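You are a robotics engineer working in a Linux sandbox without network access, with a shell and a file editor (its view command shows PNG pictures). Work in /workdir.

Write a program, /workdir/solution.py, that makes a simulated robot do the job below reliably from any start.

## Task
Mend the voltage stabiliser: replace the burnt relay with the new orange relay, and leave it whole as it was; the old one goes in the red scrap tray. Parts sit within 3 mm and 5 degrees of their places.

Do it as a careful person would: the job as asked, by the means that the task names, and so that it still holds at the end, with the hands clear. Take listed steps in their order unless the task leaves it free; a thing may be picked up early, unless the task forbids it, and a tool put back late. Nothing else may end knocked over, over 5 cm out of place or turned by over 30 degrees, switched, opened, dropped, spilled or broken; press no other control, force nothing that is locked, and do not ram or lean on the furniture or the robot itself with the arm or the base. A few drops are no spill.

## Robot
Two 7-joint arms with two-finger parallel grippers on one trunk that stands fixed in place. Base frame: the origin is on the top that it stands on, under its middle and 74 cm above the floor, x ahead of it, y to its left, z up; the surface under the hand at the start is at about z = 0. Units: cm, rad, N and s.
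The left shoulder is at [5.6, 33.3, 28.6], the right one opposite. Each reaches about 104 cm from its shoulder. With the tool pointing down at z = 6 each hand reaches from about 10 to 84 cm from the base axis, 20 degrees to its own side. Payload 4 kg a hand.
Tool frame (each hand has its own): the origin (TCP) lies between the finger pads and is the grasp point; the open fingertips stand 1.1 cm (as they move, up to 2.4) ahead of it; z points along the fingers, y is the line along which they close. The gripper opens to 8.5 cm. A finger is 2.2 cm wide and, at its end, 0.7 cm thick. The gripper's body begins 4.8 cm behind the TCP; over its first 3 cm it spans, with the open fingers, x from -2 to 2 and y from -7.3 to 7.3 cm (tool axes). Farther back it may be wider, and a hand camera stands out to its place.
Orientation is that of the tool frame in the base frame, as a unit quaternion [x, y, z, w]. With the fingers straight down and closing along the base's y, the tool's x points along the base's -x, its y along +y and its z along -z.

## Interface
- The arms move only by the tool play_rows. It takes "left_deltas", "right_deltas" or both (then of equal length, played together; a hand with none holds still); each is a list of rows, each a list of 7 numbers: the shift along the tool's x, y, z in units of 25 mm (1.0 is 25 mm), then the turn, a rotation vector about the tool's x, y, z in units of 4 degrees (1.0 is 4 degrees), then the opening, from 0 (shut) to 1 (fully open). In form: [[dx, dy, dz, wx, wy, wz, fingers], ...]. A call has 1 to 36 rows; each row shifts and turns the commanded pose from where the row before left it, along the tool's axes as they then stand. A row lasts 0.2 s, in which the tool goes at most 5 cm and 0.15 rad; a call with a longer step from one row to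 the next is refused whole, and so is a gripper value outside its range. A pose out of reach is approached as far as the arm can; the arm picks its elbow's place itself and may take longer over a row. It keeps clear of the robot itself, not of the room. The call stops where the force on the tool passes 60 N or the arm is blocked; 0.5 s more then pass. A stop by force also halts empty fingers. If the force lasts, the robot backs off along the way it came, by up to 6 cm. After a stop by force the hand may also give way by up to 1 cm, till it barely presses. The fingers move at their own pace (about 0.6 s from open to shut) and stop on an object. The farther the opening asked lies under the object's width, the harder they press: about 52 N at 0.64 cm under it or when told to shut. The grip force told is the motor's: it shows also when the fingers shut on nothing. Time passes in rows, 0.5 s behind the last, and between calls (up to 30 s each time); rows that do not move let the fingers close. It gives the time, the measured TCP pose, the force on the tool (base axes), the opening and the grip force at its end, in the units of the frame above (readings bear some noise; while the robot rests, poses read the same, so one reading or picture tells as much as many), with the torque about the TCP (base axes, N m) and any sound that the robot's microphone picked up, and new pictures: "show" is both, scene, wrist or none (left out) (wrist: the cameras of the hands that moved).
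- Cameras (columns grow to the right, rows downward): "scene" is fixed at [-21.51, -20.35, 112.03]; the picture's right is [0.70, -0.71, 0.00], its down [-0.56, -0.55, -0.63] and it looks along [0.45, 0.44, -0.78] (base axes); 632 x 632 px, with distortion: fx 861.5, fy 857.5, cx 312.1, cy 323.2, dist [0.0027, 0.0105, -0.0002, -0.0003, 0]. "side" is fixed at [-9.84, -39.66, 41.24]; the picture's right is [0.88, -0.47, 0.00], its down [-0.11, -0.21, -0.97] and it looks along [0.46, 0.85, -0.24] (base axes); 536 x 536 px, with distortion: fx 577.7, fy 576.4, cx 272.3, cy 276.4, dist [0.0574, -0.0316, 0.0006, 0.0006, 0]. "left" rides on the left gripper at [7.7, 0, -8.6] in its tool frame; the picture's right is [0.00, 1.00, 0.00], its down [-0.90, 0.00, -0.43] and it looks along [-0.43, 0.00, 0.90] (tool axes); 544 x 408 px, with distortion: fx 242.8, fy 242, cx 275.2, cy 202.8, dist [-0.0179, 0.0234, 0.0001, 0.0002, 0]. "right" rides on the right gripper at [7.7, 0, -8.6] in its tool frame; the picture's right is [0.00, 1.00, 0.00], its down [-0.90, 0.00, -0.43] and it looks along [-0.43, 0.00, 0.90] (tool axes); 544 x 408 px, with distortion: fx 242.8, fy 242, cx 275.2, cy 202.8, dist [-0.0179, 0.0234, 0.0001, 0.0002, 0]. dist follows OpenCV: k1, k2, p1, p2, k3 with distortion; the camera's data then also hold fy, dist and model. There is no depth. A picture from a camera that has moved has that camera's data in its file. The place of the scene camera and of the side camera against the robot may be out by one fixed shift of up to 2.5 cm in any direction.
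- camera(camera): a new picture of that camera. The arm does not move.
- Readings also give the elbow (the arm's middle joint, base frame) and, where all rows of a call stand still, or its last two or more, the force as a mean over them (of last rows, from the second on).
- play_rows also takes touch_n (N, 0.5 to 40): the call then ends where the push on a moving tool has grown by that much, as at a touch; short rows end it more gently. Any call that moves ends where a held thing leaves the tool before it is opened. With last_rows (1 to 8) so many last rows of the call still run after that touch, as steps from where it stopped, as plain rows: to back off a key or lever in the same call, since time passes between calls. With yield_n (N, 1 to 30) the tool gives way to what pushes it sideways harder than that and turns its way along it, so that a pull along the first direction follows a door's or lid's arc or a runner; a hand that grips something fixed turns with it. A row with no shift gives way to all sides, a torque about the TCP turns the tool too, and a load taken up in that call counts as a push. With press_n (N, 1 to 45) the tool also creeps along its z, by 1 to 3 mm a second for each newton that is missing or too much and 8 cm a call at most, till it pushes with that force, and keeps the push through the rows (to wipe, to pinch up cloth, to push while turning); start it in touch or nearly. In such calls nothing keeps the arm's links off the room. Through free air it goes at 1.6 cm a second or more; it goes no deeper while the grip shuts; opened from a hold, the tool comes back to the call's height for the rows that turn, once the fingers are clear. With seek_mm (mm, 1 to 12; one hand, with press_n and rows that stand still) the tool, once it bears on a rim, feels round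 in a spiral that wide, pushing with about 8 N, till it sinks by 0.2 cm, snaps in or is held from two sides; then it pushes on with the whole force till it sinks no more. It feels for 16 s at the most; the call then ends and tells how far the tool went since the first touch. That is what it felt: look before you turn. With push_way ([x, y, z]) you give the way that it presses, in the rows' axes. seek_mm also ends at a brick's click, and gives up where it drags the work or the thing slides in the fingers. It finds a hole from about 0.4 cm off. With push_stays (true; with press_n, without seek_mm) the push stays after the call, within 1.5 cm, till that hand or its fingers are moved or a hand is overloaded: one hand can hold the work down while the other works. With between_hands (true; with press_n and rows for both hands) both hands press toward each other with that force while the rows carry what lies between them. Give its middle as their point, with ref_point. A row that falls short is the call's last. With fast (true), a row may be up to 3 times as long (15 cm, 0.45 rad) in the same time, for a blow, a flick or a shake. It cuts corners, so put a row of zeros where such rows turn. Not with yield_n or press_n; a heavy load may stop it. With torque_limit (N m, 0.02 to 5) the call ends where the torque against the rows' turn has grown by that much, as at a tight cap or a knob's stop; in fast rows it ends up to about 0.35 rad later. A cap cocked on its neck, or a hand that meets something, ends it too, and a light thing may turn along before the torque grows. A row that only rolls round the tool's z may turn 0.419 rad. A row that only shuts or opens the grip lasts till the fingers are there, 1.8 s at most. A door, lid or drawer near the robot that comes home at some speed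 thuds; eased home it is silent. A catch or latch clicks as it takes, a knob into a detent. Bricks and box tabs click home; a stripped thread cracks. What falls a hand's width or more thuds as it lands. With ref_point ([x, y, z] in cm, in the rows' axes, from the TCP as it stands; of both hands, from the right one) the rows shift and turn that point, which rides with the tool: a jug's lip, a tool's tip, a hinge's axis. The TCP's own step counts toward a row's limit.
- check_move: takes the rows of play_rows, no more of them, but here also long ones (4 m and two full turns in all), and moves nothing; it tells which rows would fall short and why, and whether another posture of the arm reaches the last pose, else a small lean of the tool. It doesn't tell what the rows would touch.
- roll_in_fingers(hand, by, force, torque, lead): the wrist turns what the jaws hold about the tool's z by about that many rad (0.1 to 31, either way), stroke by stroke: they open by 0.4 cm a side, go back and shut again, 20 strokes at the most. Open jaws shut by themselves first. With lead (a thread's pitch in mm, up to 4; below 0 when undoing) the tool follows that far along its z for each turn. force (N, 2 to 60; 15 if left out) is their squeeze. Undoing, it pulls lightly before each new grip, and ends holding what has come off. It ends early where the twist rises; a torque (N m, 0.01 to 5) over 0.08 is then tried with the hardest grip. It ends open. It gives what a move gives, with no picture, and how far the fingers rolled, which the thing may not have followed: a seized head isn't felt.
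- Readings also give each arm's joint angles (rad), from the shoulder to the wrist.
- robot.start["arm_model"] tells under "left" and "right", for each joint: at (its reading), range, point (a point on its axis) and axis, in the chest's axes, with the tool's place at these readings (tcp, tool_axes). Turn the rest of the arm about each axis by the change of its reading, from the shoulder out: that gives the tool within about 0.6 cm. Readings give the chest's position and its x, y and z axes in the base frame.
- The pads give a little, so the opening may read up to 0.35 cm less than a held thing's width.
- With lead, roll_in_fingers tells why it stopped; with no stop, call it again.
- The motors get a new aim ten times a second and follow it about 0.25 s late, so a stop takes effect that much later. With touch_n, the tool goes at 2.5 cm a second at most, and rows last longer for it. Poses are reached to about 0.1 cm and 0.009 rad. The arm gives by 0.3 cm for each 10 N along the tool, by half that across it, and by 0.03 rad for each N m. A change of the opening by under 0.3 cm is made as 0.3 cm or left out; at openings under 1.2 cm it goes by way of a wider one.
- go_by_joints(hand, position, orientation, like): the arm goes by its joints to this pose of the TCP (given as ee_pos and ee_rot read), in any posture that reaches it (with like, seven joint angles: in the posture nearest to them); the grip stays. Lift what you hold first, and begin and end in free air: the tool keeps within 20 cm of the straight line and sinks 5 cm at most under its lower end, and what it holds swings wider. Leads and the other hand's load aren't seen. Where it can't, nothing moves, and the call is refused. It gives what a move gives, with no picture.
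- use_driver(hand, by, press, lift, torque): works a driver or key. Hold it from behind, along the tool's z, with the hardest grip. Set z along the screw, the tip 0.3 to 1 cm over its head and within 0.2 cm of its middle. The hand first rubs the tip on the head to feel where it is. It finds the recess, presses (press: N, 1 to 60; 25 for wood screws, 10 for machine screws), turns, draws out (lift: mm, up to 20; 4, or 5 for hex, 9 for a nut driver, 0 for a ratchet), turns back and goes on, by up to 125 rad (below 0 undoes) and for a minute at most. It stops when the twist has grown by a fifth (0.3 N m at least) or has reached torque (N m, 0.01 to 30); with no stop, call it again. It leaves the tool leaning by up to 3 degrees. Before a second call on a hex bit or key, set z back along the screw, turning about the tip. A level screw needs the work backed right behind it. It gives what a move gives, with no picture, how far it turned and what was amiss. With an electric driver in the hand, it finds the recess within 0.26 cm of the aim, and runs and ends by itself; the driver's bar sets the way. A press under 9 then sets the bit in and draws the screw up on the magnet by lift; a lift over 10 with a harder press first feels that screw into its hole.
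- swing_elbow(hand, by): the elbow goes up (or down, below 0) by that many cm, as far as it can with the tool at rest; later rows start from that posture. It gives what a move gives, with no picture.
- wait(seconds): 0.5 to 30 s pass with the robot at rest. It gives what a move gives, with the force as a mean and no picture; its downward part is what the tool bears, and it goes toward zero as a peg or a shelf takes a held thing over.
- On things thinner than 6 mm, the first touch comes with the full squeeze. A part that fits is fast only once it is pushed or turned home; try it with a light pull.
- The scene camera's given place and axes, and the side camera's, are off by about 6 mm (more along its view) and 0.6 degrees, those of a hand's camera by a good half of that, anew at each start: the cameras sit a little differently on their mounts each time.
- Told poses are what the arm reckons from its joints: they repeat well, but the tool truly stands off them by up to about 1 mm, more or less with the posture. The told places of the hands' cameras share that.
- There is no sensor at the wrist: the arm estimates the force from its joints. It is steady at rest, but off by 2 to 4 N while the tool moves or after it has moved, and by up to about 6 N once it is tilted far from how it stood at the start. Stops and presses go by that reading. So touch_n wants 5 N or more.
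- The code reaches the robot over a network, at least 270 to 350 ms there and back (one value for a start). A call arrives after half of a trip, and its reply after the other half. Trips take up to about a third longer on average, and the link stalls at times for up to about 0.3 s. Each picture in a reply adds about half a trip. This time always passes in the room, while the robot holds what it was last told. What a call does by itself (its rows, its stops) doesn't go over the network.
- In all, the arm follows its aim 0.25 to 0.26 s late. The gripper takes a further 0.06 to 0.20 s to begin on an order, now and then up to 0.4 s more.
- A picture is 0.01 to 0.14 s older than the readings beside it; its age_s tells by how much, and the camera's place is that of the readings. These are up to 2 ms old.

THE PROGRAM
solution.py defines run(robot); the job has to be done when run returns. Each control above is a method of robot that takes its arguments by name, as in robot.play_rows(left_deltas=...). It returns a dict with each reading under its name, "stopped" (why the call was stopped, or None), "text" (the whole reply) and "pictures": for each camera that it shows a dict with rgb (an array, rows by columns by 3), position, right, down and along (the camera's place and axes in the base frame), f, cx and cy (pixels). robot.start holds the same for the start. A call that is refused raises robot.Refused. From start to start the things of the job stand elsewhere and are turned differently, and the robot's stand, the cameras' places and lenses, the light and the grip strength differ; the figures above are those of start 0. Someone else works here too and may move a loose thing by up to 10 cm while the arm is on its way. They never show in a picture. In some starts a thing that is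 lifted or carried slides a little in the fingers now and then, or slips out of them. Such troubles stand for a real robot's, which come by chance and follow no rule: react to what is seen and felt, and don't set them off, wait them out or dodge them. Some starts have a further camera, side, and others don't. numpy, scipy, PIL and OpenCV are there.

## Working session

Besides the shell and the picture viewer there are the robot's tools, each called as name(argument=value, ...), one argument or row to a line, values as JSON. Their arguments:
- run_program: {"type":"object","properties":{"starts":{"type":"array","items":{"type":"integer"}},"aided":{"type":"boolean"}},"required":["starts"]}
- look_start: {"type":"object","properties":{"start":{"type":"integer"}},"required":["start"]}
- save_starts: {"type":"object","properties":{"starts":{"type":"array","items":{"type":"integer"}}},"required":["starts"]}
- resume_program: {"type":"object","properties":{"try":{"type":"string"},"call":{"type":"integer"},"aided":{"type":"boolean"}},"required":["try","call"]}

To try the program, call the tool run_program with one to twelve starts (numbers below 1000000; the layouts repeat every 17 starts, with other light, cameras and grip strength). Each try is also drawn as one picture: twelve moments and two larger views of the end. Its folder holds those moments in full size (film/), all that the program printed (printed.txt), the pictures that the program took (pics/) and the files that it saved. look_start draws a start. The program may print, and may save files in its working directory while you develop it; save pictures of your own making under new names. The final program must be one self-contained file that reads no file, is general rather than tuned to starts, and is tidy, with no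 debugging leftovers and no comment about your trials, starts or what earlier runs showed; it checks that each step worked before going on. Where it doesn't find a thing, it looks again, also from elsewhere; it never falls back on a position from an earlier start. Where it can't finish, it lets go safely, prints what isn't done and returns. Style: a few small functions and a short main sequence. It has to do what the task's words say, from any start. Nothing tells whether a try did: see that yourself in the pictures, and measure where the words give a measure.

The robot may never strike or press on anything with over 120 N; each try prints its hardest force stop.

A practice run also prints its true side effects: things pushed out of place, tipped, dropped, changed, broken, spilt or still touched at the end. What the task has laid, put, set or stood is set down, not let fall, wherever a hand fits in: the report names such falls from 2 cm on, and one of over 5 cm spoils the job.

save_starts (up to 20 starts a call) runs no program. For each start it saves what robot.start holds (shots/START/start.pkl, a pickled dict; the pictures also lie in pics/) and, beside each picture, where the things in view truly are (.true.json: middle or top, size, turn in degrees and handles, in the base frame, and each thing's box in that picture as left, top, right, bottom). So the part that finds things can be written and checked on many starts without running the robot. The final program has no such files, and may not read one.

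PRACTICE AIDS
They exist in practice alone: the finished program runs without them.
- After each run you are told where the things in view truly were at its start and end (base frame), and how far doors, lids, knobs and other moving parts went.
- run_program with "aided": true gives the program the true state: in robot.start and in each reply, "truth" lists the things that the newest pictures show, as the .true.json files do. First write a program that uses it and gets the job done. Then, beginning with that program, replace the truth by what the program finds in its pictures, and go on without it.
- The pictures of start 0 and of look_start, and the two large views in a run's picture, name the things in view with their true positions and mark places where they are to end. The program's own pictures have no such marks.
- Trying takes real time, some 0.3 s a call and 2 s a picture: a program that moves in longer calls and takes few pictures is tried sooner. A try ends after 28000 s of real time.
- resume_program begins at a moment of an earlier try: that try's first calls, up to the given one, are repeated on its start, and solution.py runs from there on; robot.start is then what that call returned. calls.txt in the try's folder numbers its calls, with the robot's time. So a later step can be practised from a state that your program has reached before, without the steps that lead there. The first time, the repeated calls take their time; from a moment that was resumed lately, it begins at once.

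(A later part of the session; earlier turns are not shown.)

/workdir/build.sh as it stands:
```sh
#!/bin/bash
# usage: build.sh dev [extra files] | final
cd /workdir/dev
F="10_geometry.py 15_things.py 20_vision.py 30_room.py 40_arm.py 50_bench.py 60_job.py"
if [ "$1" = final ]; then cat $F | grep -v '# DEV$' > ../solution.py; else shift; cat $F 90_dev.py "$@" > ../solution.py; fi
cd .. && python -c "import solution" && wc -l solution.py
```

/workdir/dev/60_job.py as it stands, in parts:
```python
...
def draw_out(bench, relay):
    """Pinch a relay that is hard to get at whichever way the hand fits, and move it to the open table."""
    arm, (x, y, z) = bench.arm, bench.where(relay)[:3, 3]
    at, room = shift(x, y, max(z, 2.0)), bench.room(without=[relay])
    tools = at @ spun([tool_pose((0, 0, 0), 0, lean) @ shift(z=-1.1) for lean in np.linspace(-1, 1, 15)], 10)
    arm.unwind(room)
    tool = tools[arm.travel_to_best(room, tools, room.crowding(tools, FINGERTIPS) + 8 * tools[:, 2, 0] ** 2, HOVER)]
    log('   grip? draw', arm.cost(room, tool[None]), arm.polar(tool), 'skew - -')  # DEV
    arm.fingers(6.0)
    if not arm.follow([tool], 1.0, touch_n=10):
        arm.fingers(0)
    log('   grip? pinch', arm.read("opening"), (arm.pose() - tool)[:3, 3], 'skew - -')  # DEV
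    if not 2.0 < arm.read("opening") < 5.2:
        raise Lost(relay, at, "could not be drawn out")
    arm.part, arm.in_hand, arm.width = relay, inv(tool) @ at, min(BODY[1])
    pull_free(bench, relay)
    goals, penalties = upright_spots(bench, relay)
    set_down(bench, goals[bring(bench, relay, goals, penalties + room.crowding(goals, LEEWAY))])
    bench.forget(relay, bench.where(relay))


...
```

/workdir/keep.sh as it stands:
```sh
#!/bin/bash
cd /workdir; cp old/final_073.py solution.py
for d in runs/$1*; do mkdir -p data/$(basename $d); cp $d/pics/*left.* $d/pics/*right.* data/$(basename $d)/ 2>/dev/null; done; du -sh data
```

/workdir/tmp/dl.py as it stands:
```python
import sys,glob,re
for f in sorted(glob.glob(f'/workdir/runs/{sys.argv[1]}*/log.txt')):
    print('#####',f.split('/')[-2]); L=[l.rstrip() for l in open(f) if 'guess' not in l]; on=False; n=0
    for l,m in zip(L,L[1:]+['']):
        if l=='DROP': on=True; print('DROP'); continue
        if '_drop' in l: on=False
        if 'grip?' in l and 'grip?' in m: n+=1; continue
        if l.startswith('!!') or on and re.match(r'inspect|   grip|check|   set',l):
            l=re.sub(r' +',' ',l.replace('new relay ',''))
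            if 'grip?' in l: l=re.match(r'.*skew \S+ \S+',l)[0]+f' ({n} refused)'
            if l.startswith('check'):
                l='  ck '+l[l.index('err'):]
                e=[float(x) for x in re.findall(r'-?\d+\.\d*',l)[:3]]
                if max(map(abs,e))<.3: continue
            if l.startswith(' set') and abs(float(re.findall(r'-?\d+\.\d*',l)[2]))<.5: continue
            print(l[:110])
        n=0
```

```bash
cd /workdir; ./keep.sh 077; for r in 2 6 10 11; do echo "# $r drops $(grep -c '^DROP' runs/077_start$r/log.txt)"; python tmp/dl.py 077_start$r | grep -v "^inspect.* 0\.[012][0-9]* \[" | sed 's/Trouble: the //; s/ (0 refused)//' | awk '/DROP/{n=0} n++<7' | cut -c1-90; grep -h "grip? draw\|grip? pinch" runs/077_start$r/log.txt | sed 's/  */ /g; s/skew - -//' | paste - -; done
```

```text
1.1G	data
# 2 drops 2
##### 077_start2
DROP
inspect #20 0.78 [43.79 11.38 1.2 ] err [-0.03 0.09 0. ] yaw 0.5 tilt 90/90
 grip? 28.2 [43.32 -0.53 2.85 -1.87 -0.61] skew 0 2.8
 grip? 9.1 [36.12 -0.46 2.81 1.77 -0.7 ] skew 0 2.8
DROP
inspect #35 0.52 [12.96 22.46 2.6 ] err [-0.04 0.06 -0.03] yaw 0.8 tilt 0/0
!! did not go between the fingers.
!! could not be drawn out.
!! cannot be moved from where it seems to be.
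!! was not found.
!! did not go between the fingers.
 grip? draw [156.92] [12.61 -1.04 3.43 -1.57 -0.71] 	 grip? pinch 6.05 [ 0.03 -0.08 4.73] 
 grip? draw [187.09] [12.58 -1.04 3.43 -1.57 -0.71] 	 grip? pinch 6.05 [-0.02 -0.03 4.59] 
 grip? draw [201.39] [12.57 -1.04 3.43 -1.57 -0.71] 	 grip? pinch 6.05 [0.01 0.04 4.64] 
# 6 drops 4
##### 077_start6
!! is not where it was.
DROP
inspect #29 0.59 [27.74 12.12 2.6 ] err [ 0.04 0.02 -0.03] yaw 0.5 tilt 0/0
DROP
inspect #36 0.93 [ 7.37 18.37 1.2 ] err [-0.04 -0.01 0. ] yaw 0.2 tilt 90/90
 grip? 167.0 [14.94 -1.45 2.89 -2.12 0.44] skew 0 2.8 (3 refused)
!! did not go between the fingers.
inspect #42 0.9 [ 7.39 18.38 1.2 ] err [-0.02 -0. 0. ] yaw 0.1 tilt 90/90
 grip? pinch 4.24 [ 0.02 -0.02 0.02] skew - - (1 refused)
 set [ 0.13 0.04 -0.59]
DROP
!! left hand did not get to its place.
inspect #60 0.59 [11.02 22.18 2.6 ] err [ 0.02 -0.02 -0.03] yaw 0.4 tilt 0/0
DROP
!! was not found.
!! was not found.
inspect #87 0.76 [41.03 42.32 1.2 ] err [-0.06 0.04 -0.2 ] yaw 154.7 tilt 90/90
 grip? 29.7 [36.05 0.25 2.85 -2.28 -0.26] skew 0 2.8
  ck err [ 0.01 0.32 -0.2 ] yaw 152.1 tilt 90/90
 grip? 10.4 [30.02 -0.07 2.81 -1.77 -0.7 ] skew 0 2.8
 grip? draw [6.39] [14.85 -1.52 2.93 -1.28 -0.57] 	 grip? pinch 4.24 [ 0.02 -0.02 0.02] 
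# 10 drops 3
##### 077_start10
DROP
inspect #20 0.76 [43.19 33.32 1.2 ] err [-0.07 0.02 0. ] yaw -0.1 tilt 90/90
 grip? 102.2 [37.01 0.02 2.89 -1.21 0.44] skew 0 2.8
!! did not go between the fingers.
inspect #26 0.9 [43.21 33.32 1.2 ] err [-0.05 0.01 0. ] yaw -0.2 tilt 90/90
 grip? pinch 4.35 [0. 0.03 0.01] skew - - (1 refused)
 set [-0.09 -0.05 -0.57]
DROP
inspect #45 0.77 [23.26 31.89 1.2 ] err [-0.02 0.11 0. ] yaw -0.3 tilt 90/90
 grip? 72.5 [17.52 -0.07 2.85 2.5 0.26] skew 0 2.8
 grip? 8.5 [45.69 -0.76 2.81 -1.86 -0.7 ] skew 0 2.8
DROP
inspect #58 0.81 [45.49 25.37 1.2 ] err [-0.03 0.03 0. ] yaw 0.4 tilt 90/90
!! cannot be moved from where it seems to be.
inspect #63 0.78 [45.51 25.36 1.2 ] err [-0.02 0.03 0. ] yaw 0.0 tilt 90/90
 grip? pinch 6.0 [0.11 0.02 3.18] skew - - (1 refused)
!! could not be drawn out.
inspect #68 0.78 [45.5 25.37 1.2 ] err [-0.03 0.04 0. ] yaw -0.2 tilt 90/90
 grip? draw [56.26] [37.26 0.01 3.09 -1.93 0.14] 	 grip? pinch 4.35 [0. 0.03 0.01] 
 grip? draw [152.91] [40.08 -0.2 3.06 1.07 0.29] 	 grip? pinch 6.0 [0.11 0.02 3.18] 
 grip? draw [183.18] [40.2 -0.19 3.1 2.11 0. ] 	 grip? pinch 6.0 [0.1 0.03 3.03] 
 grip? draw [187.77] [40.08 -0.2 3.06 1.07 0.29] 	 grip? pinch 5.97 [0.08 0.05 3.17] 
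 grip? draw [190.7] [40.23 -0.19 3.09 -1.55 -0.14] 	 grip? pinch 6.0 [ 0.2 -0.07 3.06] 
# 11 drops 4
##### 077_start11
DROP
inspect #20 0.62 [33.14 29.2 1.7 ] err [ 5.04 15.2 -0.07] yaw 111.6 tilt 180/0
 grip? 69.4 [27.54 -0.12 2.92 1.28 -0.44] skew 0 2.4 (1 refused)
  ck err [ 5.23 15.29 -0.07] yaw 113.2 tilt 180/0
 grip? 19.2 [46.67 -1.51 2.83 -1.11 0.7 ] skew 0 2.4
DROP
inspect #33 0.58 [29.05 36.69 1.2 ] err [ 0.01 -0.14 -0.2 ] yaw -90.2 tilt 90/90
 grip? 94.7 [23.49 0.18 2.89 -1.84 0.44] skew 0 2.8 (1 refused)
!! did not go between the fingers.
inspect #39 0.59 [29.02 36.67 1.2 ] err [-0.01 -0.16 -0.2 ] yaw -89.5 tilt 90/90
 grip? pinch 2.39 [0.18 0.32 0.08] skew - - (1 refused)
 set [ 0.01 0.08 -0.53]
DROP
inspect #57 0.59 [28.31 30.21 1.2 ] err [-0.05 -0.02 -0.2 ] yaw -91.6 tilt 90/90
 grip? 124.3 [22.64 -0.15 2.63 -0.01 -0.17] skew 0 4.3
 grip? 20.8 [36.24 -0.79 2.74 1.85 0.79] skew 0 2.8
DROP
inspect #70 0.39 [27.64 16.8 2.6 ] err [ 0.04 -0.4 -0.03] yaw -89.5 tilt 0/0
inspect #74 0.57 [27.51 17.05 2.6 ] err [-0.09 -0.15 -0.03] yaw -0.6 tilt 0/0
!! The stabiliser is mended.
 grip? draw [15.2] [23.54 0.17 3.06 0.71 -0.29] 	 grip? pinch 2.39 [0.18 0.32 0.08] 
```

```bash
cd /workdir; ./build.sh final; grep -c DEV solution.py; grep -nE "(^|[^.])log\(|report\(" solution.py; awk 'length>118{print FNR": "length}' solution.py; cp solution.py old/final_078.py; sed -i 's/final_073/final_078/' keep.sh; sed -n '/^def draw_out/,/^def push_home/p;/^def recover/,/^def empty/p' solution.py
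```

```text
1237 solution.py
0
def draw_out(bench, relay):
    """Pinch a relay that is hard to get at whichever way the hand fits, and move it to the open table."""
    arm, (x, y, z) = bench.arm, bench.where(relay)[:3, 3]
    at, room = shift(x, y, max(z, 2.0)), bench.room(without=[relay])
    tools = at @ spun([tool_pose((0, 0, 0), 0, lean) @ shift(z=-1.1) for lean in np.linspace(-1, 1, 15)], 10)
    arm.unwind(room)
    tool = tools[arm.travel_to_best(room, tools, room.crowding(tools, FINGERTIPS) + 8 * tools[:, 2, 0] ** 2, HOVER)]
    arm.fingers(6.0)
    if not arm.follow([tool], 1.0, touch_n=10):
        arm.fingers(0)
    if not 2.0 < arm.read("opening") < 5.2:
        raise Lost(relay, at, "could not be drawn out")
    arm.part, arm.in_hand, arm.width = relay, inv(tool) @ at, min(BODY[1])
    pull_free(bench, relay)
    goals, penalties = upright_spots(bench, relay)
    set_down(bench, goals[bring(bench, relay, goals, penalties + room.crowding(goals, LEEWAY))])
    bench.forget(relay, bench.where(relay))


def push_home(bench, part):
def recover(bench, trouble):
    """Get clear after trouble, and put down what is held unless only its goal has to be found again."""
    arm = bench.arm
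    arm.mishaps.append(arm.pose())
    if isinstance(trouble, Lost):
        bench.forget(trouble.thing, trouble.near)
    if arm.part:
        arm.back_off()
        if not isinstance(trouble, Lost):
            arm.unwind(bench.room())
            put_aside(bench, arm.part)
    else:
        arm.let_go()
        if isinstance(trouble, Awkward) and trouble.thing not in {COVER, *bench.seated}:
            draw_out(bench, trouble.thing)


def empty_hand(arm):
```

run_program(
  starts=[701,702,703,704,705,706,707,708,709,710,711,712],
)

```text
start 701: the program ran to its end; ended at 405 s after 157 calls; force stops 0; side effects: none; picture: runs/078_start701/film.png
truly, at the start (base frame, cm): voltage stabiliser middle [19.0, 20.6, 3.9], turned -94.0 degrees; orange relay middle [19.3, 25.6, 9.1], turned 86.0 degrees; orange relay middle [18.6, 15.7, 9.1], turned 86.0 degrees; orange relay middle [30.9, 13.6, 1.2], turned -143.0 degrees; clear cover middle [19.0, 20.6, 10.8], turned -94.0 degrees; burnt relay middle [19.0, 20.6, 9.1], turned 86.0 degrees; red scrap tray top [35.5, 25.5, 0.4], turned 59.0 degrees; relay block middle [26.8, 4.0, 0.8], turned -90.0 degrees; orange pack cover middle [46.3, -15.5, 6.6], turned -90.0 degrees; yellow banana plug middle [40.7, 58.2, 0.6], turned 90.0 degrees; leaflet middle [59.4, 23.2, 13.3], turned -80.0 degrees; red scrap tray middle [35.5, 25.5, 1.5], turned -121.0 degrees; cell holder middle [36.3, -15.5, 0.9], turned -90.0 degrees; yellow banana plug middle [40.7, 63.4, 0.6], turned 90.0 degrees; cell holder middle [26.8, -15.5, 0.9], turned -90.0 degrees; black banana plug middle [40.7, 70.2, 0.6], turned 90.0 degrees
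truly, at the end (base frame, cm): voltage stabiliser middle [19.0, 20.6, 3.9], turned -94.0 degrees; orange relay middle [19.3, 25.6, 9.1], turned 86.0 degrees; orange relay middle [18.6, 15.7, 9.1], turned 86.0 degrees; orange relay middle [19.0, 20.6, 9.1], turned 86.0 degrees; clear cover middle [19.0, 20.6, 10.8], turned -94.0 degrees; burnt relay middle [35.6, 25.6, 2.6], turned 89.0 degrees; red scrap tray top [35.5, 25.5, 0.4], turned 59.0 degrees; red scrap tray middle [35.5, 25.5, 1.5], turned -121.0 degrees; relay block middle [26.8, 4.0, 0.8], turned -90.0 degrees; teal cell middle [31.6, -45.8, 3.8], turned -60.0 degrees; teal cell middle [27.0, -45.8, 3.8], turned 160.0 degrees; teal cell middle [31.6, -50.0, 3.8], turned 80.0 degrees; teal cell middle [27.0, -50.0, 3.8], turned 90.0 degrees; teal cell middle [31.6, -54.2, 3.8], turned 10.0 degrees; blue spacer middle [37.3, -32.5, 1.5], turned 90.0 degrees; cell block middle [29.3, -50.0, 1.2], turned -90.0 degrees
The stabiliser is mended.

start 702: the program ran to its end; ended at 612 s after 233 calls; force stops 0; side effects: none; picture: runs/078_start702/film.png
truly, at the start (base frame, cm): voltage stabiliser middle [20.6, 31.1, 3.9], turned -86.0 degrees; orange relay middle [20.2, 36.1, 9.1], turned 94.0 degrees; orange relay middle [20.9, 26.1, 9.1], turned 94.0 degrees; orange relay middle [16.2, 6.8, 1.2], turned -61.0 degrees; clear cover middle [20.6, 31.1, 10.8], turned -86.0 degrees; burnt relay middle [20.6, 31.1, 9.1], turned 94.0 degrees; red scrap tray top [28.3, 50.0, 0.4], turned 90.0 degrees; yellow banana plug middle [40.7, 68.2, 0.6], turned 90.0 degrees; red scrap tray middle [28.3, 50.0, 1.5], turned -90.0 degrees; yellow banana plug middle [40.7, 73.4, 0.6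], turned 90.0 degrees; yellow banana lead middle [28.5, 70.8, 0.3]; orange pack cover middle [46.3, -5.5, 6.6], turned -90.0 degrees; leaflet middle [54.5, 27.9, 13.3], turned -102.0 degrees; black banana plug middle [40.7, 80.2, 0.6], turned 90.0 degrees; cell holder middle [36.3, -5.5, 0.9], turned -90.0 degrees; black banana plug middle [40.7, 85.4, 0.6], turned 90.0 degrees
truly, at the end (base frame, cm): voltage stabiliser middle [20.6, 31.1, 3.9], turned -86.0 degrees; orange relay middle [20.2, 36.1, 9.1], turned 94.0 degrees; orange relay middle [20.9, 26.1, 9.1], turned 94.0 degrees; orange relay middle [20.6, 31.1, 9.1], turned 94.0 degrees; clear cover middle [20.6, 31.1, 10.8], turned -86.0 degrees; burnt relay middle [28.0, 49.9, 2.6], turned 180.0 degrees; red scrap tray top [28.3, 50.0, 0.4], turned 90.0 degrees; relay block middle [26.8, 14.0, 0.8], turned -90.0 degrees; teal cell middle [31.6, -40.0, 3.8], turned 80.0 degrees; teal cell middle [31.6, -44.2, 3.8], turned 10.0 degrees; teal cell middle [31.6, -35.8, 3.8], turned -60.0 degrees; teal cell middle [27.0, -40.0, 3.8], turned 90.0 degrees; teal cell middle [27.0, -35.8, 3.8], turned 160.0 degrees; red scrap tray middle [28.3, 50.0, 1.5], turned -90.0 degrees; cell block middle [29.3, -40.0, 1.2], turned -90.0 degrees; green contact board middle [41.0, -40.0, 2.1], turned -90.0 degrees
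Trouble: the new relay has left the fingers.
Trouble: the new relay has left the fingers.
The stabiliser is mended.

start 703: the program ran to its end; ended at 340 s after 134 calls; force stops 0; side effects: none; picture: runs/078_start703/film.png
truly, at the start (base frame, cm): voltage stabiliser middle [20.0, 14.3, 3.9], turned -92.0 degrees; orange relay middle [20.1, 19.3, 9.1], turned 88.0 degrees; orange relay middle [19.8, 9.4, 9.1], turned 88.0 degrees; orange relay middle [33.2, 1.0, 1.2], turned -55.0 degrees; clear cover middle [20.0, 14.3, 10.8], turned -92.0 degrees; burnt relay middle [20.0, 14.3, 9.1], turned 88.0 degrees; red scrap tray top [23.3, 35.0, 0.4], turned 90.0 degrees; leaflet middle [49.4, 11.2, 13.3], turned -96.0 degrees; orange pack cover middle [41.3, -20.5, 6.6], turned -90.0 degrees; relay block middle [21.8, -1.0, 0.8], turned -90.0 degrees; cell holder middle [31.3, -20.5, 0.9], turned -90.0 degrees; cell holder middle [21.8, -20.5, 0.9], turned -90.0 degrees; yellow banana plug middle [35.7, 53.2, 0.6], turned 90.0 degrees; yellow banana plug middle [35.7, 58.4, 0.6], turned 90.0 degrees; black banana plug middle [35.7, 65.2, 0.6], turned 90.0 degrees; yellow banana lead middle [23.5, 55.8, 0.3]
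truly, at the end (base frame, cm): voltage stabiliser middle [20.0, 14.3, 3.9], turned -92.0 degrees; orange relay middle [20.1, 19.3, 9.1], turned 88.0 degrees; orange relay middle [19.8, 9.4, 9.1], turned 88.0 degrees; orange relay middle [20.0, 14.3, 9.1], turned 88.0 degrees; clear cover middle [20.0, 14.3, 10.8], turned -92.0 degrees; burnt relay middle [23.2, 35.1, 2.6], turned -150.0 degrees; relay block middle [21.8, -1.0, 0.8], turned -90.0 degrees; red scrap tray middle [23.3, 35.0, 1.5], turned -90.0 degrees; teal cell middle [26.6, -50.8, 3.8], turned -60.0 degrees; leaflet middle [49.4, 11.2, 13.3], turned -96.0 degrees; blue spacer middle [32.3, -37.5, 1.5], turned 90.0 degrees; teal cell middle [22.0, -50.8, 3.8], turned 160.0 degrees; teal cell middle [26.6, -55.0, 3.8], turned 80.0 degrees; fuse block middle [34.8, -43.7, 0.7], turned -90.0 degrees; black thumb nut middle [38.3, -38.0, 0.8], turned 90.0 degrees; blue spacer middle [32.3, -32.5, 1.5], turned 90.0 degrees
The stabiliser is mended.

start 704: the program ran to its end; ended at 431 s after 174 calls; force stops 0; side effects: none; picture: runs/078_start704/film.png
truly, at the start (base frame, cm): voltage stabiliser middle [14.6, 15.6, 3.9], turned -79.0 degrees; orange relay middle [13.7, 20.5, 9.1], turned 101.0 degrees; orange relay middle [15.6, 10.7, 9.1], turned 101.0 degrees; orange relay middle [35.4, 28.1, 1.2], turned -99.0 degrees; clear cover middle [14.6, 15.6, 10.8], turned -79.0 degrees; burnt relay middle [14.6, 15.6, 9.1], turned 101.0 degrees; red scrap tray top [23.3, 35.0, 0.4], turned 90.0 degrees; leaflet middle [51.6, 19.0, 13.3], turned -86.0 degrees; orange pack cover middle [41.3, -20.5, 6.6], turned -90.0 degrees; yellow banana plug middle [35.7, 53.2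, 0.6], turned 90.0 degrees; red scrap tray middle [23.3, 35.0, 1.5], turned -90.0 degrees; yellow banana plug middle [35.7, 58.4, 0.6], turned 90.0 degrees; yellow banana lead middle [23.4, 55.8, 0.3]; relay block middle [21.8, -1.0, 0.8], turned -90.0 degrees
truly, at the end (base frame, cm): voltage stabiliser middle [14.6, 15.6, 3.9], turned -79.0 degrees; orange relay middle [13.7, 20.5, 9.1], turned 101.0 degrees; orange relay middle [15.6, 10.7, 9.1], turned 101.0 degrees; orange relay middle [14.6, 15.6, 9.1], turned 101.0 degrees; clear cover middle [14.6, 15.6, 10.8], turned -79.0 degrees; burnt relay middle [23.0, 34.8, 2.6], turned 151.0 degrees; red scrap tray top [23.3, 35.0, 0.4], turned 90.0 degrees; relay block middle [21.8, -1.0, 0.8], turned -90.0 degrees; teal cell middle [26.6, -50.8, 3.8], turned -60.0 degrees; red scrap tray middle [23.3, 35.0, 1.5], turned -90.0 degrees; blue spacer middle [32.3, -37.5, 1.5], turned 90.0 degrees; teal cell middle [22.0, -50.8, 3.8], turned 160.0 degrees; teal cell middle [26.6, -55.0, 3.8], turned 80.0 degrees; fuse block middle [34.8, -43.7, 0.7], turned -90.0 degrees; black thumb nut middle [38.3, -38.0, 0.8], turned 90.0 degrees; blue spacer middle [32.3, -32.5, 1.5], turned 90.0 degrees
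Trouble: the cover is not where it was.
The stabiliser is mended.

start 705: the program ran to its end; ended at 332 s after 134 calls; force stops 0; side effects: none; picture: runs/078_start705/film.png
truly, at the start (base frame, cm): voltage stabiliser middle [22.1, 35.3, 3.9], turned -96.0 degrees; orange relay middle [22.6, 40.3, 9.1], turned 84.0 degrees; orange relay middle [21.6, 30.3, 9.1], turned 84.0 degrees; orange relay middle [29.9, 21.2, 1.2], turned -10.0 degrees; clear cover middle [22.1, 35.3, 10.8], turned -96.0 degrees; burnt relay middle [22.1, 35.3, 9.1], turned 84.0 degrees; red scrap tray top [23.3, 55.0, 0.4], turned 90.0 degrees; orange pack cover middle [41.3, -0.5, 6.6], turned -90.0 degrees; cell holder middle [31.3, -0.5, 0.9], turned -90.0 degrees; black thumb nut middle [38.3, -12.5, 0.8], turned 90.0 degrees; blue spacer middle [32.3, -12.5, 1.5], turned 90.0 degrees; cell holder middle [21.8, -0.5, 0.9], turned -90.0 degrees; blue spacer middle [32.3, -17.5, 1.5], turned 90.0 degrees; black thumb nut middle [38.3, -18.0, 0.8], turned 90.0 degrees; leaflet middle [58.2, -17.5, 13.3], turned -90.0 degrees; yellow banana plug middle [35.7, 73.2, 0.6], turned 90.0 degrees
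truly, at the end (base frame, cm): voltage stabiliser middle [22.1, 35.3, 3.9], turned -96.0 degrees; orange relay middle [22.6, 40.3, 9.1], turned 84.0 degrees; orange relay middle [21.6, 30.3, 9.1], turned 84.0 degrees; orange relay middle [22.1, 35.3, 9.1], turned 84.0 degrees; clear cover middle [22.1, 35.3, 10.8], turned -96.0 degrees; burnt relay middle [23.1, 54.8, 2.6], turned -30.0 degrees; red scrap tray top [23.3, 55.0, 0.4], turned 90.0 degrees; relay block middle [21.8, 19.0, 0.8], turned -90.0 degrees; red scrap tray middle [23.3, 55.0, 1.5], turned -90.0 degrees; teal cell middle [26.6, -39.2, 3.8], turned 10.0 degrees; leaflet middle [50.5, 36.0, 13.3], turned -81.0 degrees; teal cell middle [26.6, -35.0, 3.8], turned 80.0 degrees; teal cell middle [26.6, -30.8, 3.8], turned -60.0 degrees; teal cell middle [22.0, -35.0, 3.8], turned 90.0 degrees; green contact board middle [36.0, -35.0, 2.1], turned -90.0 degrees; teal cell middle [22.0, -30.8, 3.8], turned 160.0 degrees
The stabiliser is mended.

start 706: the program ran to its end; ended at 373 s after 143 calls; force stops 0; side effects: none; picture: runs/078_start706/film.png
truly, at the start (base frame, cm): voltage stabiliser middle [27.6, 36.4, 3.9], turned -57.0 degrees; orange relay middle [24.8, 40.5, 9.1], turned 123.0 degrees; orange relay middle [30.3, 32.2, 9.1], turned 123.0 degrees; orange relay middle [29.2, 19.2, 1.2], turned -16.0 degrees; clear cover middle [27.6, 36.4, 10.8], turned -57.0 degrees; burnt relay middle [27.6, 36.4, 9.1], turned 123.0 degrees; red scrap tray top [23.3, 55.0, 0.4], turned 90.0 degrees; orange pack cover middle [41.3, -0.5, 6.6], turned -90.0 degrees; leaflet middle [53.2, 36.0, 13.3], turned -87.0 degrees; cell holder middle [31.3, -0.5, 0.9],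 turned -90.0 degrees; cell holder middle [21.8, -0.5, 0.9], turned -90.0 degrees; blue spacer middle [32.3, -12.5, 1.5], turned 90.0 degrees; black thumb nut middle [38.3, -12.5, 0.8], turned 90.0 degrees; leaflet middle [58.2, -17.5, 13.3], turned -90.0 degrees; relay block middle [21.8, 19.0, 0.8], turned -90.0 degrees; blue spacer middle [32.3, -17.5, 1.5], turned 90.0 degrees
truly, at the end (base frame, cm): voltage stabiliser middle [27.6, 36.4, 3.9], turned -57.0 degrees; orange relay middle [24.8, 40.5, 9.1], turned 123.0 degrees; orange relay middle [30.3, 32.2, 9.1], turned 123.0 degrees; orange relay middle [27.6, 36.4, 9.1], turned 123.0 degrees; clear cover middle [27.6, 36.4, 10.8], turned -57.0 degrees; burnt relay middle [23.4, 55.3, 2.6], turned 120.0 degrees; red scrap tray top [23.3, 55.0, 0.4], turned 90.0 degrees; leaflet middle [53.2, 36.0, 13.3], turned -87.0 degrees; relay block middle [21.8, 19.0, 0.8], turned -90.0 degrees; teal cell middle [26.6, -39.2, 3.8], turned 10.0 degrees; red scrap tray middle [23.3, 55.0, 1.5], turned -90.0 degrees; teal cell middle [26.6, -35.0, 3.8], turned 80.0 degrees; teal cell middle [26.6, -30.8, 3.8], turned -60.0 degrees; teal cell middle [22.0, -35.0, 3.8], turned 90.0 degrees; green contact board middle [36.0, -35.0, 2.1], turned -90.0 degrees; teal cell middle [22.0, -30.8, 3.8], turned 160.0 degrees
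The stabiliser is mended.

start 707: the program ran to its end; ended at 548 s after 209 calls; force stops 0; side effects: none; picture: runs/078_start707/film.png
truly, at the start (base frame, cm): voltage stabiliser middle [34.9, 22.7, 3.9], turned -94.0 degrees; orange relay middle [35.3, 27.6, 9.1], turned 86.0 degrees; orange relay middle [34.6, 17.7, 9.1], turned 86.0 degrees; orange relay middle [34.2, -0.4, 1.2], turned -86.0 degrees; clear cover middle [34.9, 22.7, 10.8], turned -94.0 degrees; burnt relay middle [34.9, 22.7, 9.1], turned 86.0 degrees; red scrap tray top [28.3, 40.0, 0.4], turned 90.0 degrees; orange pack cover middle [46.3, -15.5, 6.6], turned -90.0 degrees; yellow banana plug middle [40.7, 58.2, 0.6], turned 90.0 degrees; yellow banana plug middle [40.7, 63.4, 0.6], turned 90.0 degrees; relay block middle [26.8, 4.0, 0.8], turned -90.0 degrees; black banana plug middle [40.7, 70.2, 0.6], turned 90.0 degrees; cell holder middle [36.3, -15.5, 0.9], turned -90.0 degrees; yellow banana lead middle [28.4, 60.8, 0.3]; cell holder middle [26.8, -15.5, 0.9], turned -90.0 degrees; red scrap tray middle [28.3, 40.0, 1.5], turned -90.0 degrees
truly, at the end (base frame, cm): voltage stabiliser middle [34.9, 22.7, 3.9], turned -94.0 degrees; orange relay middle [35.3, 27.6, 9.1], turned 86.0 degrees; orange relay middle [34.6, 17.7, 9.1], turned 86.0 degrees; orange relay middle [34.9, 22.7, 9.1], turned 86.0 degrees; clear cover middle [34.9, 22.7, 10.8], turned -94.0 degrees; burnt relay middle [28.2, 40.1, 2.6], turned 120.0 degrees; red scrap tray top [28.3, 40.0, 0.4], turned 90.0 degrees; leaflet middle [57.7, 24.4, 13.3], turned -86.0 degrees; red scrap tray middle [28.3, 40.0, 1.5], turned -90.0 degrees; teal cell middle [31.6, -45.8, 3.8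], turned -60.0 degrees; teal cell middle [27.0, -45.8, 3.8], turned 160.0 degrees; teal cell middle [31.6, -50.0, 3.8], turned 80.0 degrees; relay block middle [26.8, 4.0, 0.8], turned -90.0 degrees; teal cell middle [27.0, -50.0, 3.8], turned 90.0 degrees; teal cell middle [31.6, -54.2, 3.8], turned 10.0 degrees; blue spacer middle [37.3, -32.5, 1.5], turned 90.0 degrees
Trouble: the new relay has moved.
Trouble: the cover has left the fingers.
The stabiliser is mended.

start 708: the program ran to its end; ended at 440 s after 179 calls; force stops 0; side effects: none; picture: runs/078_start708/film.png
truly, at the start (base frame, cm): voltage stabiliser middle [20.0, 27.8, 3.9], turned -98.0 degrees; orange relay middle [20.7, 32.7, 9.1], turned 82.0 degrees; orange relay middle [19.3, 22.8, 9.1], turned 82.0 degrees; orange relay middle [32.5, 17.5, 1.2], turned -2.0 degrees; clear cover middle [20.0, 27.8, 10.8], turned -98.0 degrees; burnt relay middle [20.0, 27.8, 9.1], turned 82.0 degrees; red scrap tray top [23.3, 45.0, 0.4], turned 90.0 degrees; leaflet middle [49.3, 26.4, 13.3], turned -97.0 degrees; orange pack cover middle [41.3, -10.5, 6.6], turned -90.0 degrees; yellow banana plug middle [35.7, 63.2, 0.6], turned 90.0 degrees; yellow banana plug middle [35.7, 68.4, 0.6], turned 90.0 degrees; black banana plug middle [35.7, 75.2, 0.6], turned 90.0 degrees; yellow banana lead middle [23.5, 65.8, 0.3]; red scrap tray middle [23.3, 45.0, 1.5], turned -90.0 degrees; relay block middle [21.8, 9.0, 0.8], turned -90.0 degrees; cell holder middle [31.3, -10.5, 0.9], turned -90.0 degrees
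truly, at the end (base frame, cm): voltage stabiliser middle [20.0, 27.8, 3.9], turned -98.0 degrees; orange relay middle [20.7, 32.7, 9.1], turned 82.0 degrees; orange relay middle [19.3, 22.8, 9.1], turned 82.0 degrees; orange relay middle [20.0, 27.7, 9.1], turned 82.0 degrees; clear cover middle [20.0, 27.8, 10.8], turned -98.0 degrees; burnt relay middle [23.5, 45.0, 2.6], turned 180.0 degrees; red scrap tray top [23.3, 45.0, 0.4], turned 90.0 degrees; relay block middle [22.1, 9.0, 0.8], turned -89.0 degrees; teal cell middle [26.6, -40.8, 3.8], turned -60.0 degrees; red scrap tray middle [23.3, 45.0, 1.5], turned -90.0 degrees; teal cell middle [26.6, -45.0, 3.8], turned 80.0 degrees; teal cell middle [26.6, -49.2, 3.8], turned 10.0 degrees; teal cell middle [22.0, -40.8, 3.8], turned 160.0 degrees; leaflet middle [49.3, 26.4, 13.3], turned -97.0 degrees; teal cell middle [22.0, -45.0, 3.8], turned 90.0 degrees; green contact board middle [36.0, -45.0, 2.1], turned -90.0 degrees
Trouble: the new relay has moved.
The stabiliser is mended.

start 709: the program ran to its end; ended at 409 s after 152 calls; force stops 0; side effects: none; picture: runs/078_start709/film.png
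truly, at the start (base frame, cm): voltage stabiliser middle [32.6, 36.0, 3.9], turned -65.0 degrees; orange relay middle [30.4, 40.6, 9.1], turned 115.0 degrees; orange relay middle [34.7, 31.5, 9.1], turned 115.0 degrees; orange relay middle [18.7, 26.1, 1.2], turned 119.0 degrees; clear cover middle [32.6, 36.0, 10.8], turned -65.0 degrees; burnt relay middle [32.6, 36.0, 9.1], turned 115.0 degrees; red scrap tray top [28.3, 55.0, 0.4], turned 90.0 degrees; orange pack cover middle [46.3, -0.5, 6.6], turned -90.0 degrees; cell holder middle [36.3, -0.5, 0.9], turned -90.0 degrees; cell holder middle [26.8, -0.5, 0.9], turned -90.0 degrees; leaflet middle [55.0, 30.2, 13.3], turned -93.0 degrees; blue spacer middle [37.3, -12.5, 1.5], turned 90.0 degrees; relay block middle [26.8, 19.0, 0.8], turned -90.0 degrees; black thumb nut middle [43.3, -12.5, 0.8], turned 90.0 degrees; blue spacer middle [37.3, -17.5, 1.5], turned 90.0 degrees; black thumb nut middle [43.3, -18.0, 0.8], turned 90.0 degrees
truly, at the end (base frame, cm): voltage stabiliser middle [32.6, 36.0, 3.9], turned -65.0 degrees; orange relay middle [30.4, 40.6, 9.1], turned 115.0 degrees; orange relay middle [34.7, 31.5, 9.1], turned 115.0 degrees; orange relay middle [32.6, 36.0, 9.1], turned 115.0 degrees; clear cover middle [32.6, 36.0, 10.8], turned -65.0 degrees; burnt relay middle [28.2, 55.2, 2.6], turned 120.0 degrees; red scrap tray top [28.3, 55.0, 0.4], turned 90.0 degrees; leaflet middle [55.0, 30.2, 13.3], turned -93.0 degrees; teal cell middle [31.6, -39.2, 3.8], turned 10.0 degrees; relay block middle [26.8, 19.0, 0.8], turned -90.0 degrees; teal cell middle [31.6, -35.0, 3.8], turned 80.0 degrees; red scrap tray middle [28.3, 55.0, 1.5], turned -90.0 degrees; teal cell middle [27.0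, -35.0, 3.8], turned 90.0 degrees; teal cell middle [31.6, -30.8, 3.8], turned -60.0 degrees; teal cell middle [27.0, -30.8, 3.8], turned 160.0 degrees; cell block middle [29.3, -35.0, 1.2], turned -90.0 degrees
The stabiliser is mended.

start 710: the program ran to its end; ended at 443 s after 167 calls; force stops 0; side effects: none; picture: runs/078_start710/film.png
truly, at the start (base frame, cm): voltage stabiliser middle [28.6, 27.0, 3.9], turned -72.0 degrees; orange relay middle [27.0, 31.8, 9.1], turned 108.0 degrees; orange relay middle [30.1, 22.3, 9.1], turned 108.0 degrees; orange relay middle [0.9, 21.4, 1.2], turned 159.0 degrees; clear cover middle [28.6, 27.0, 10.8], turned -72.0 degrees; burnt relay middle [28.6, 27.0, 9.1], turned 108.0 degrees; red scrap tray top [23.3, 45.0, 0.4], turned 90.0 degrees; orange pack cover middle [41.3, -10.5, 6.6], turned -90.0 degrees; leaflet middle [53.2, 25.1, 13.3], turned -93.0 degrees; relay block middle [21.8, 9.0, 0.8], turned -90.0 degrees; cell holder middle [31.3, -10.5, 0.9], turned -90.0 degrees; cell holder middle [21.8, -10.5, 0.9], turned -90.0 degrees; red scrap tray middle [23.3, 45.0, 1.5], turned -90.0 degrees; yellow banana plug middle [35.7, 63.2, 0.6], turned 90.0 degrees; black thumb nut middle [38.3, -22.5, 0.8], turned 90.0 degrees; blue spacer middle [32.3, -22.5, 1.5], turned 90.0 degrees
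truly, at the end (base frame, cm): voltage stabiliser middle [28.6, 27.0, 3.9], turned -72.0 degrees; orange relay middle [27.0, 31.8, 9.1], turned 108.0 degrees; orange relay middle [30.1, 22.3, 9.1], turned 108.0 degrees; orange relay middle [28.6, 27.0, 9.1], turned 108.0 degrees; clear cover middle [28.6, 27.0, 10.8], turned -72.0 degrees; burnt relay middle [23.2, 44.8, 2.6], turned 150.0 degrees; red scrap tray top [23.3, 45.0, 0.4], turned 90.0 degrees; leaflet middle [53.2, 25.1, 13.3], turned -93.0 degrees; teal cell middle [26.6, -40.8, 3.8], turned -60.0 degrees; red scrap tray middle [23.3, 45.0, 1.5], turned -90.0 degrees; teal cell middle [26.6, -45.0, 3.8], turned 80.0 degrees; relay block middle [21.8, 9.0, 0.8], turned -90.0 degrees; teal cell middle [26.6, -49.2, 3.8], turned 10.0 degrees; teal cell middle [22.0, -40.8, 3.8], turned 160.0 degrees; teal cell middle [22.0, -45.0, 3.8], turned 90.0 degrees; green contact board middle [36.0, -45.0, 2.1], turned -90.0 degrees
The stabiliser is mended.

start 711: the program ran to its end; ended at 383 s after 150 calls; force stops 0; side effects: none; picture: runs/078_start711/film.png
truly, at the start (base frame, cm): voltage stabiliser middle [18.6, 20.0, 3.9], turned -92.0 degrees; orange relay middle [18.8, 25.0, 9.1], turned 88.0 degrees; orange relay middle [18.5, 15.0, 9.1], turned 88.0 degrees; orange relay middle [12.5, -1.9, 1.2], turned -81.0 degrees; clear cover middle [18.6, 20.0, 10.8], turned -92.0 degrees; burnt relay middle [18.6, 20.0, 9.1], turned 88.0 degrees; red scrap tray top [37.9, 31.0, 0.4], turned 4.0 degrees; relay block middle [26.8, 4.0, 0.8], turned -90.0 degrees; orange pack cover middle [46.3, -15.5, 6.6], turned -90.0 degrees; leaflet middle [59.3, 23.3, 13.3], turned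 -100.0 degrees; cell holder middle [36.3, -15.5, 0.9], turned -90.0 degrees; cell holder middle [26.8, -15.5, 0.9], turned -90.0 degrees; red scrap tray middle [37.9, 31.0, 1.5], turned -176.0 degrees; yellow banana plug middle [40.7, 58.2, 0.6], turned 90.0 degrees; yellow banana plug middle [40.7, 63.4, 0.6], turned 90.0 degrees; yellow banana lead middle [28.5, 60.8, 0.3]
truly, at the end (base frame, cm): voltage stabiliser middle [18.6, 20.0, 3.9], turned -92.0 degrees; orange relay middle [18.8, 25.0, 9.1], turned 88.0 degrees; orange relay middle [18.5, 15.0, 9.1], turned 88.0 degrees; orange relay middle [18.6, 20.0, 9.1], turned 88.0 degrees; clear cover middle [18.6, 20.0, 10.8], turned -92.0 degrees; burnt relay middle [37.7, 30.9, 2.6], turned 154.0 degrees; red scrap tray top [37.9, 31.0, 0.4], turned 3.0 degrees; relay block middle [26.8, 4.0, 0.8], turned -90.0 degrees; teal cell middle [31.6, -45.8, 3.8], turned -60.0 degrees; teal cell middle [27.0, -45.8, 3.8], turned 160.0 degrees; teal cell middle [31.6, -50.0, 3.8], turned 80.0 degrees; teal cell middle [27.0, -50.0, 3.8], turned 90.0 degrees; teal cell middle [31.6, -54.2, 3.8], turned 10.0 degrees; red scrap tray middle [37.9, 31.0, 1.5], turned -177.0 degrees; blue spacer middle [37.3, -32.5, 1.5], turned 90.0 degrees; cell block middle [29.3, -50.0, 1.2], turned -90.0 degrees
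The stabiliser is mended.

start 712: the program ran to its end; ended at 366 s after 150 calls; force stops 0; side effects: none; picture: runs/078_start712/film.png
truly, at the start (base frame, cm): voltage stabiliser middle [22.5, 19.8, 3.9], turned -83.0 degrees; orange relay middle [21.9, 24.7, 9.1], turned 97.0 degrees; orange relay middle [23.1, 14.8, 9.1], turned 97.0 degrees; orange relay middle [10.8, 12.1, 1.2], turned -31.0 degrees; clear cover middle [22.5, 19.8, 10.8], turned -83.0 degrees; burnt relay middle [22.5, 19.8, 9.1], turned 97.0 degrees; red scrap tray top [28.3, 40.0, 0.4], turned 90.0 degrees; leaflet middle [54.5, 14.0, 13.3], turned -93.0 degrees; orange pack cover middle [46.3, -15.5, 6.6], turned -90.0 degrees; yellow banana plug middle [40.7, 58.2, 0.6], turned 90.0 degrees; relay block middle [26.8, 4.0, 0.8], turned -90.0 degrees; yellow banana plug middle [40.7, 63.4, 0.6], turned 90.0 degrees; red scrap tray middle [28.3, 40.0, 1.5], turned -90.0 degrees; yellow banana lead middle [28.5, 60.8, 0.3]; black banana plug middle [40.7, 70.2, 0.6], turned 90.0 degrees; cell holder middle [36.3, -15.5, 0.9], turned -90.0 degrees
truly, at the end (base frame, cm): voltage stabiliser middle [22.5, 19.8, 3.9], turned -83.0 degrees; orange relay middle [21.9, 24.7, 9.1], turned 97.0 degrees; orange relay middle [23.1, 14.8, 9.1], turned 97.0 degrees; orange relay middle [22.5, 19.8, 9.1], turned 97.0 degrees; clear cover middle [22.5, 19.8, 10.8], turned -84.0 degrees; burnt relay middle [28.3, 39.9, 2.6], turned 150.0 degrees; red scrap tray top [28.3, 40.0, 0.4], turned 90.0 degrees; relay block middle [26.8, 4.0, 0.8], turned -90.0 degrees; teal cell middle [31.6, -45.8, 3.8], turned -60.0 degrees; teal cell middle [27.0, -45.8, 3.8], turned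 160.0 degrees; teal cell middle [31.6, -50.0, 3.8], turned 80.0 degrees; teal cell middle [27.0, -50.0, 3.8], turned 90.0 degrees; red scrap tray middle [28.3, 40.0, 1.5], turned -90.0 degrees; teal cell middle [31.6, -54.2, 3.8], turned 10.0 degrees; blue spacer middle [37.3, -32.5, 1.5], turned 90.0 degrees; cell block middle [29.3, -50.0, 1.2], turned -90.0 degrees
The stabiliser is mended.
```

```bash
cd /workdir && diff solution.py old/final_078.py && echo same && wc -l solution.py && ls && cat mont.py | head -40
```

```text
same
1237 solution.py
build.sh
data
dev
keep.sh
mont.py
old
pics
pr.sh
runs
shots
solution.py
start0
tmp
from PIL import Image, ImageDraw
def mont(ims,out,cols,scale=1,labels=None):
    ims=[Image.open(i) if isinstance(i,str) else (i if isinstance(i,Image.Image) else Image.fromarray(i)) for i in ims]
    w=int(max(i.width for i in ims)*scale);h=int(max(i.height for i in ims)*scale)
    rows=(len(ims)+cols-1)//cols
    M=Image.new('RGB',(w*cols,h*rows))
    for k,i in enumerate(ims):
        j=i.convert('RGB').resize((int(i.width*scale),int(i.height*scale)),Image.LANCZOS)
        if labels: ImageDraw.Draw(j).text((3,3),str(labels[k]),fill=(255,255,0))
        M.paste(j,((k%cols)*w,(k//cols)*h))
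    M.save(out)
```

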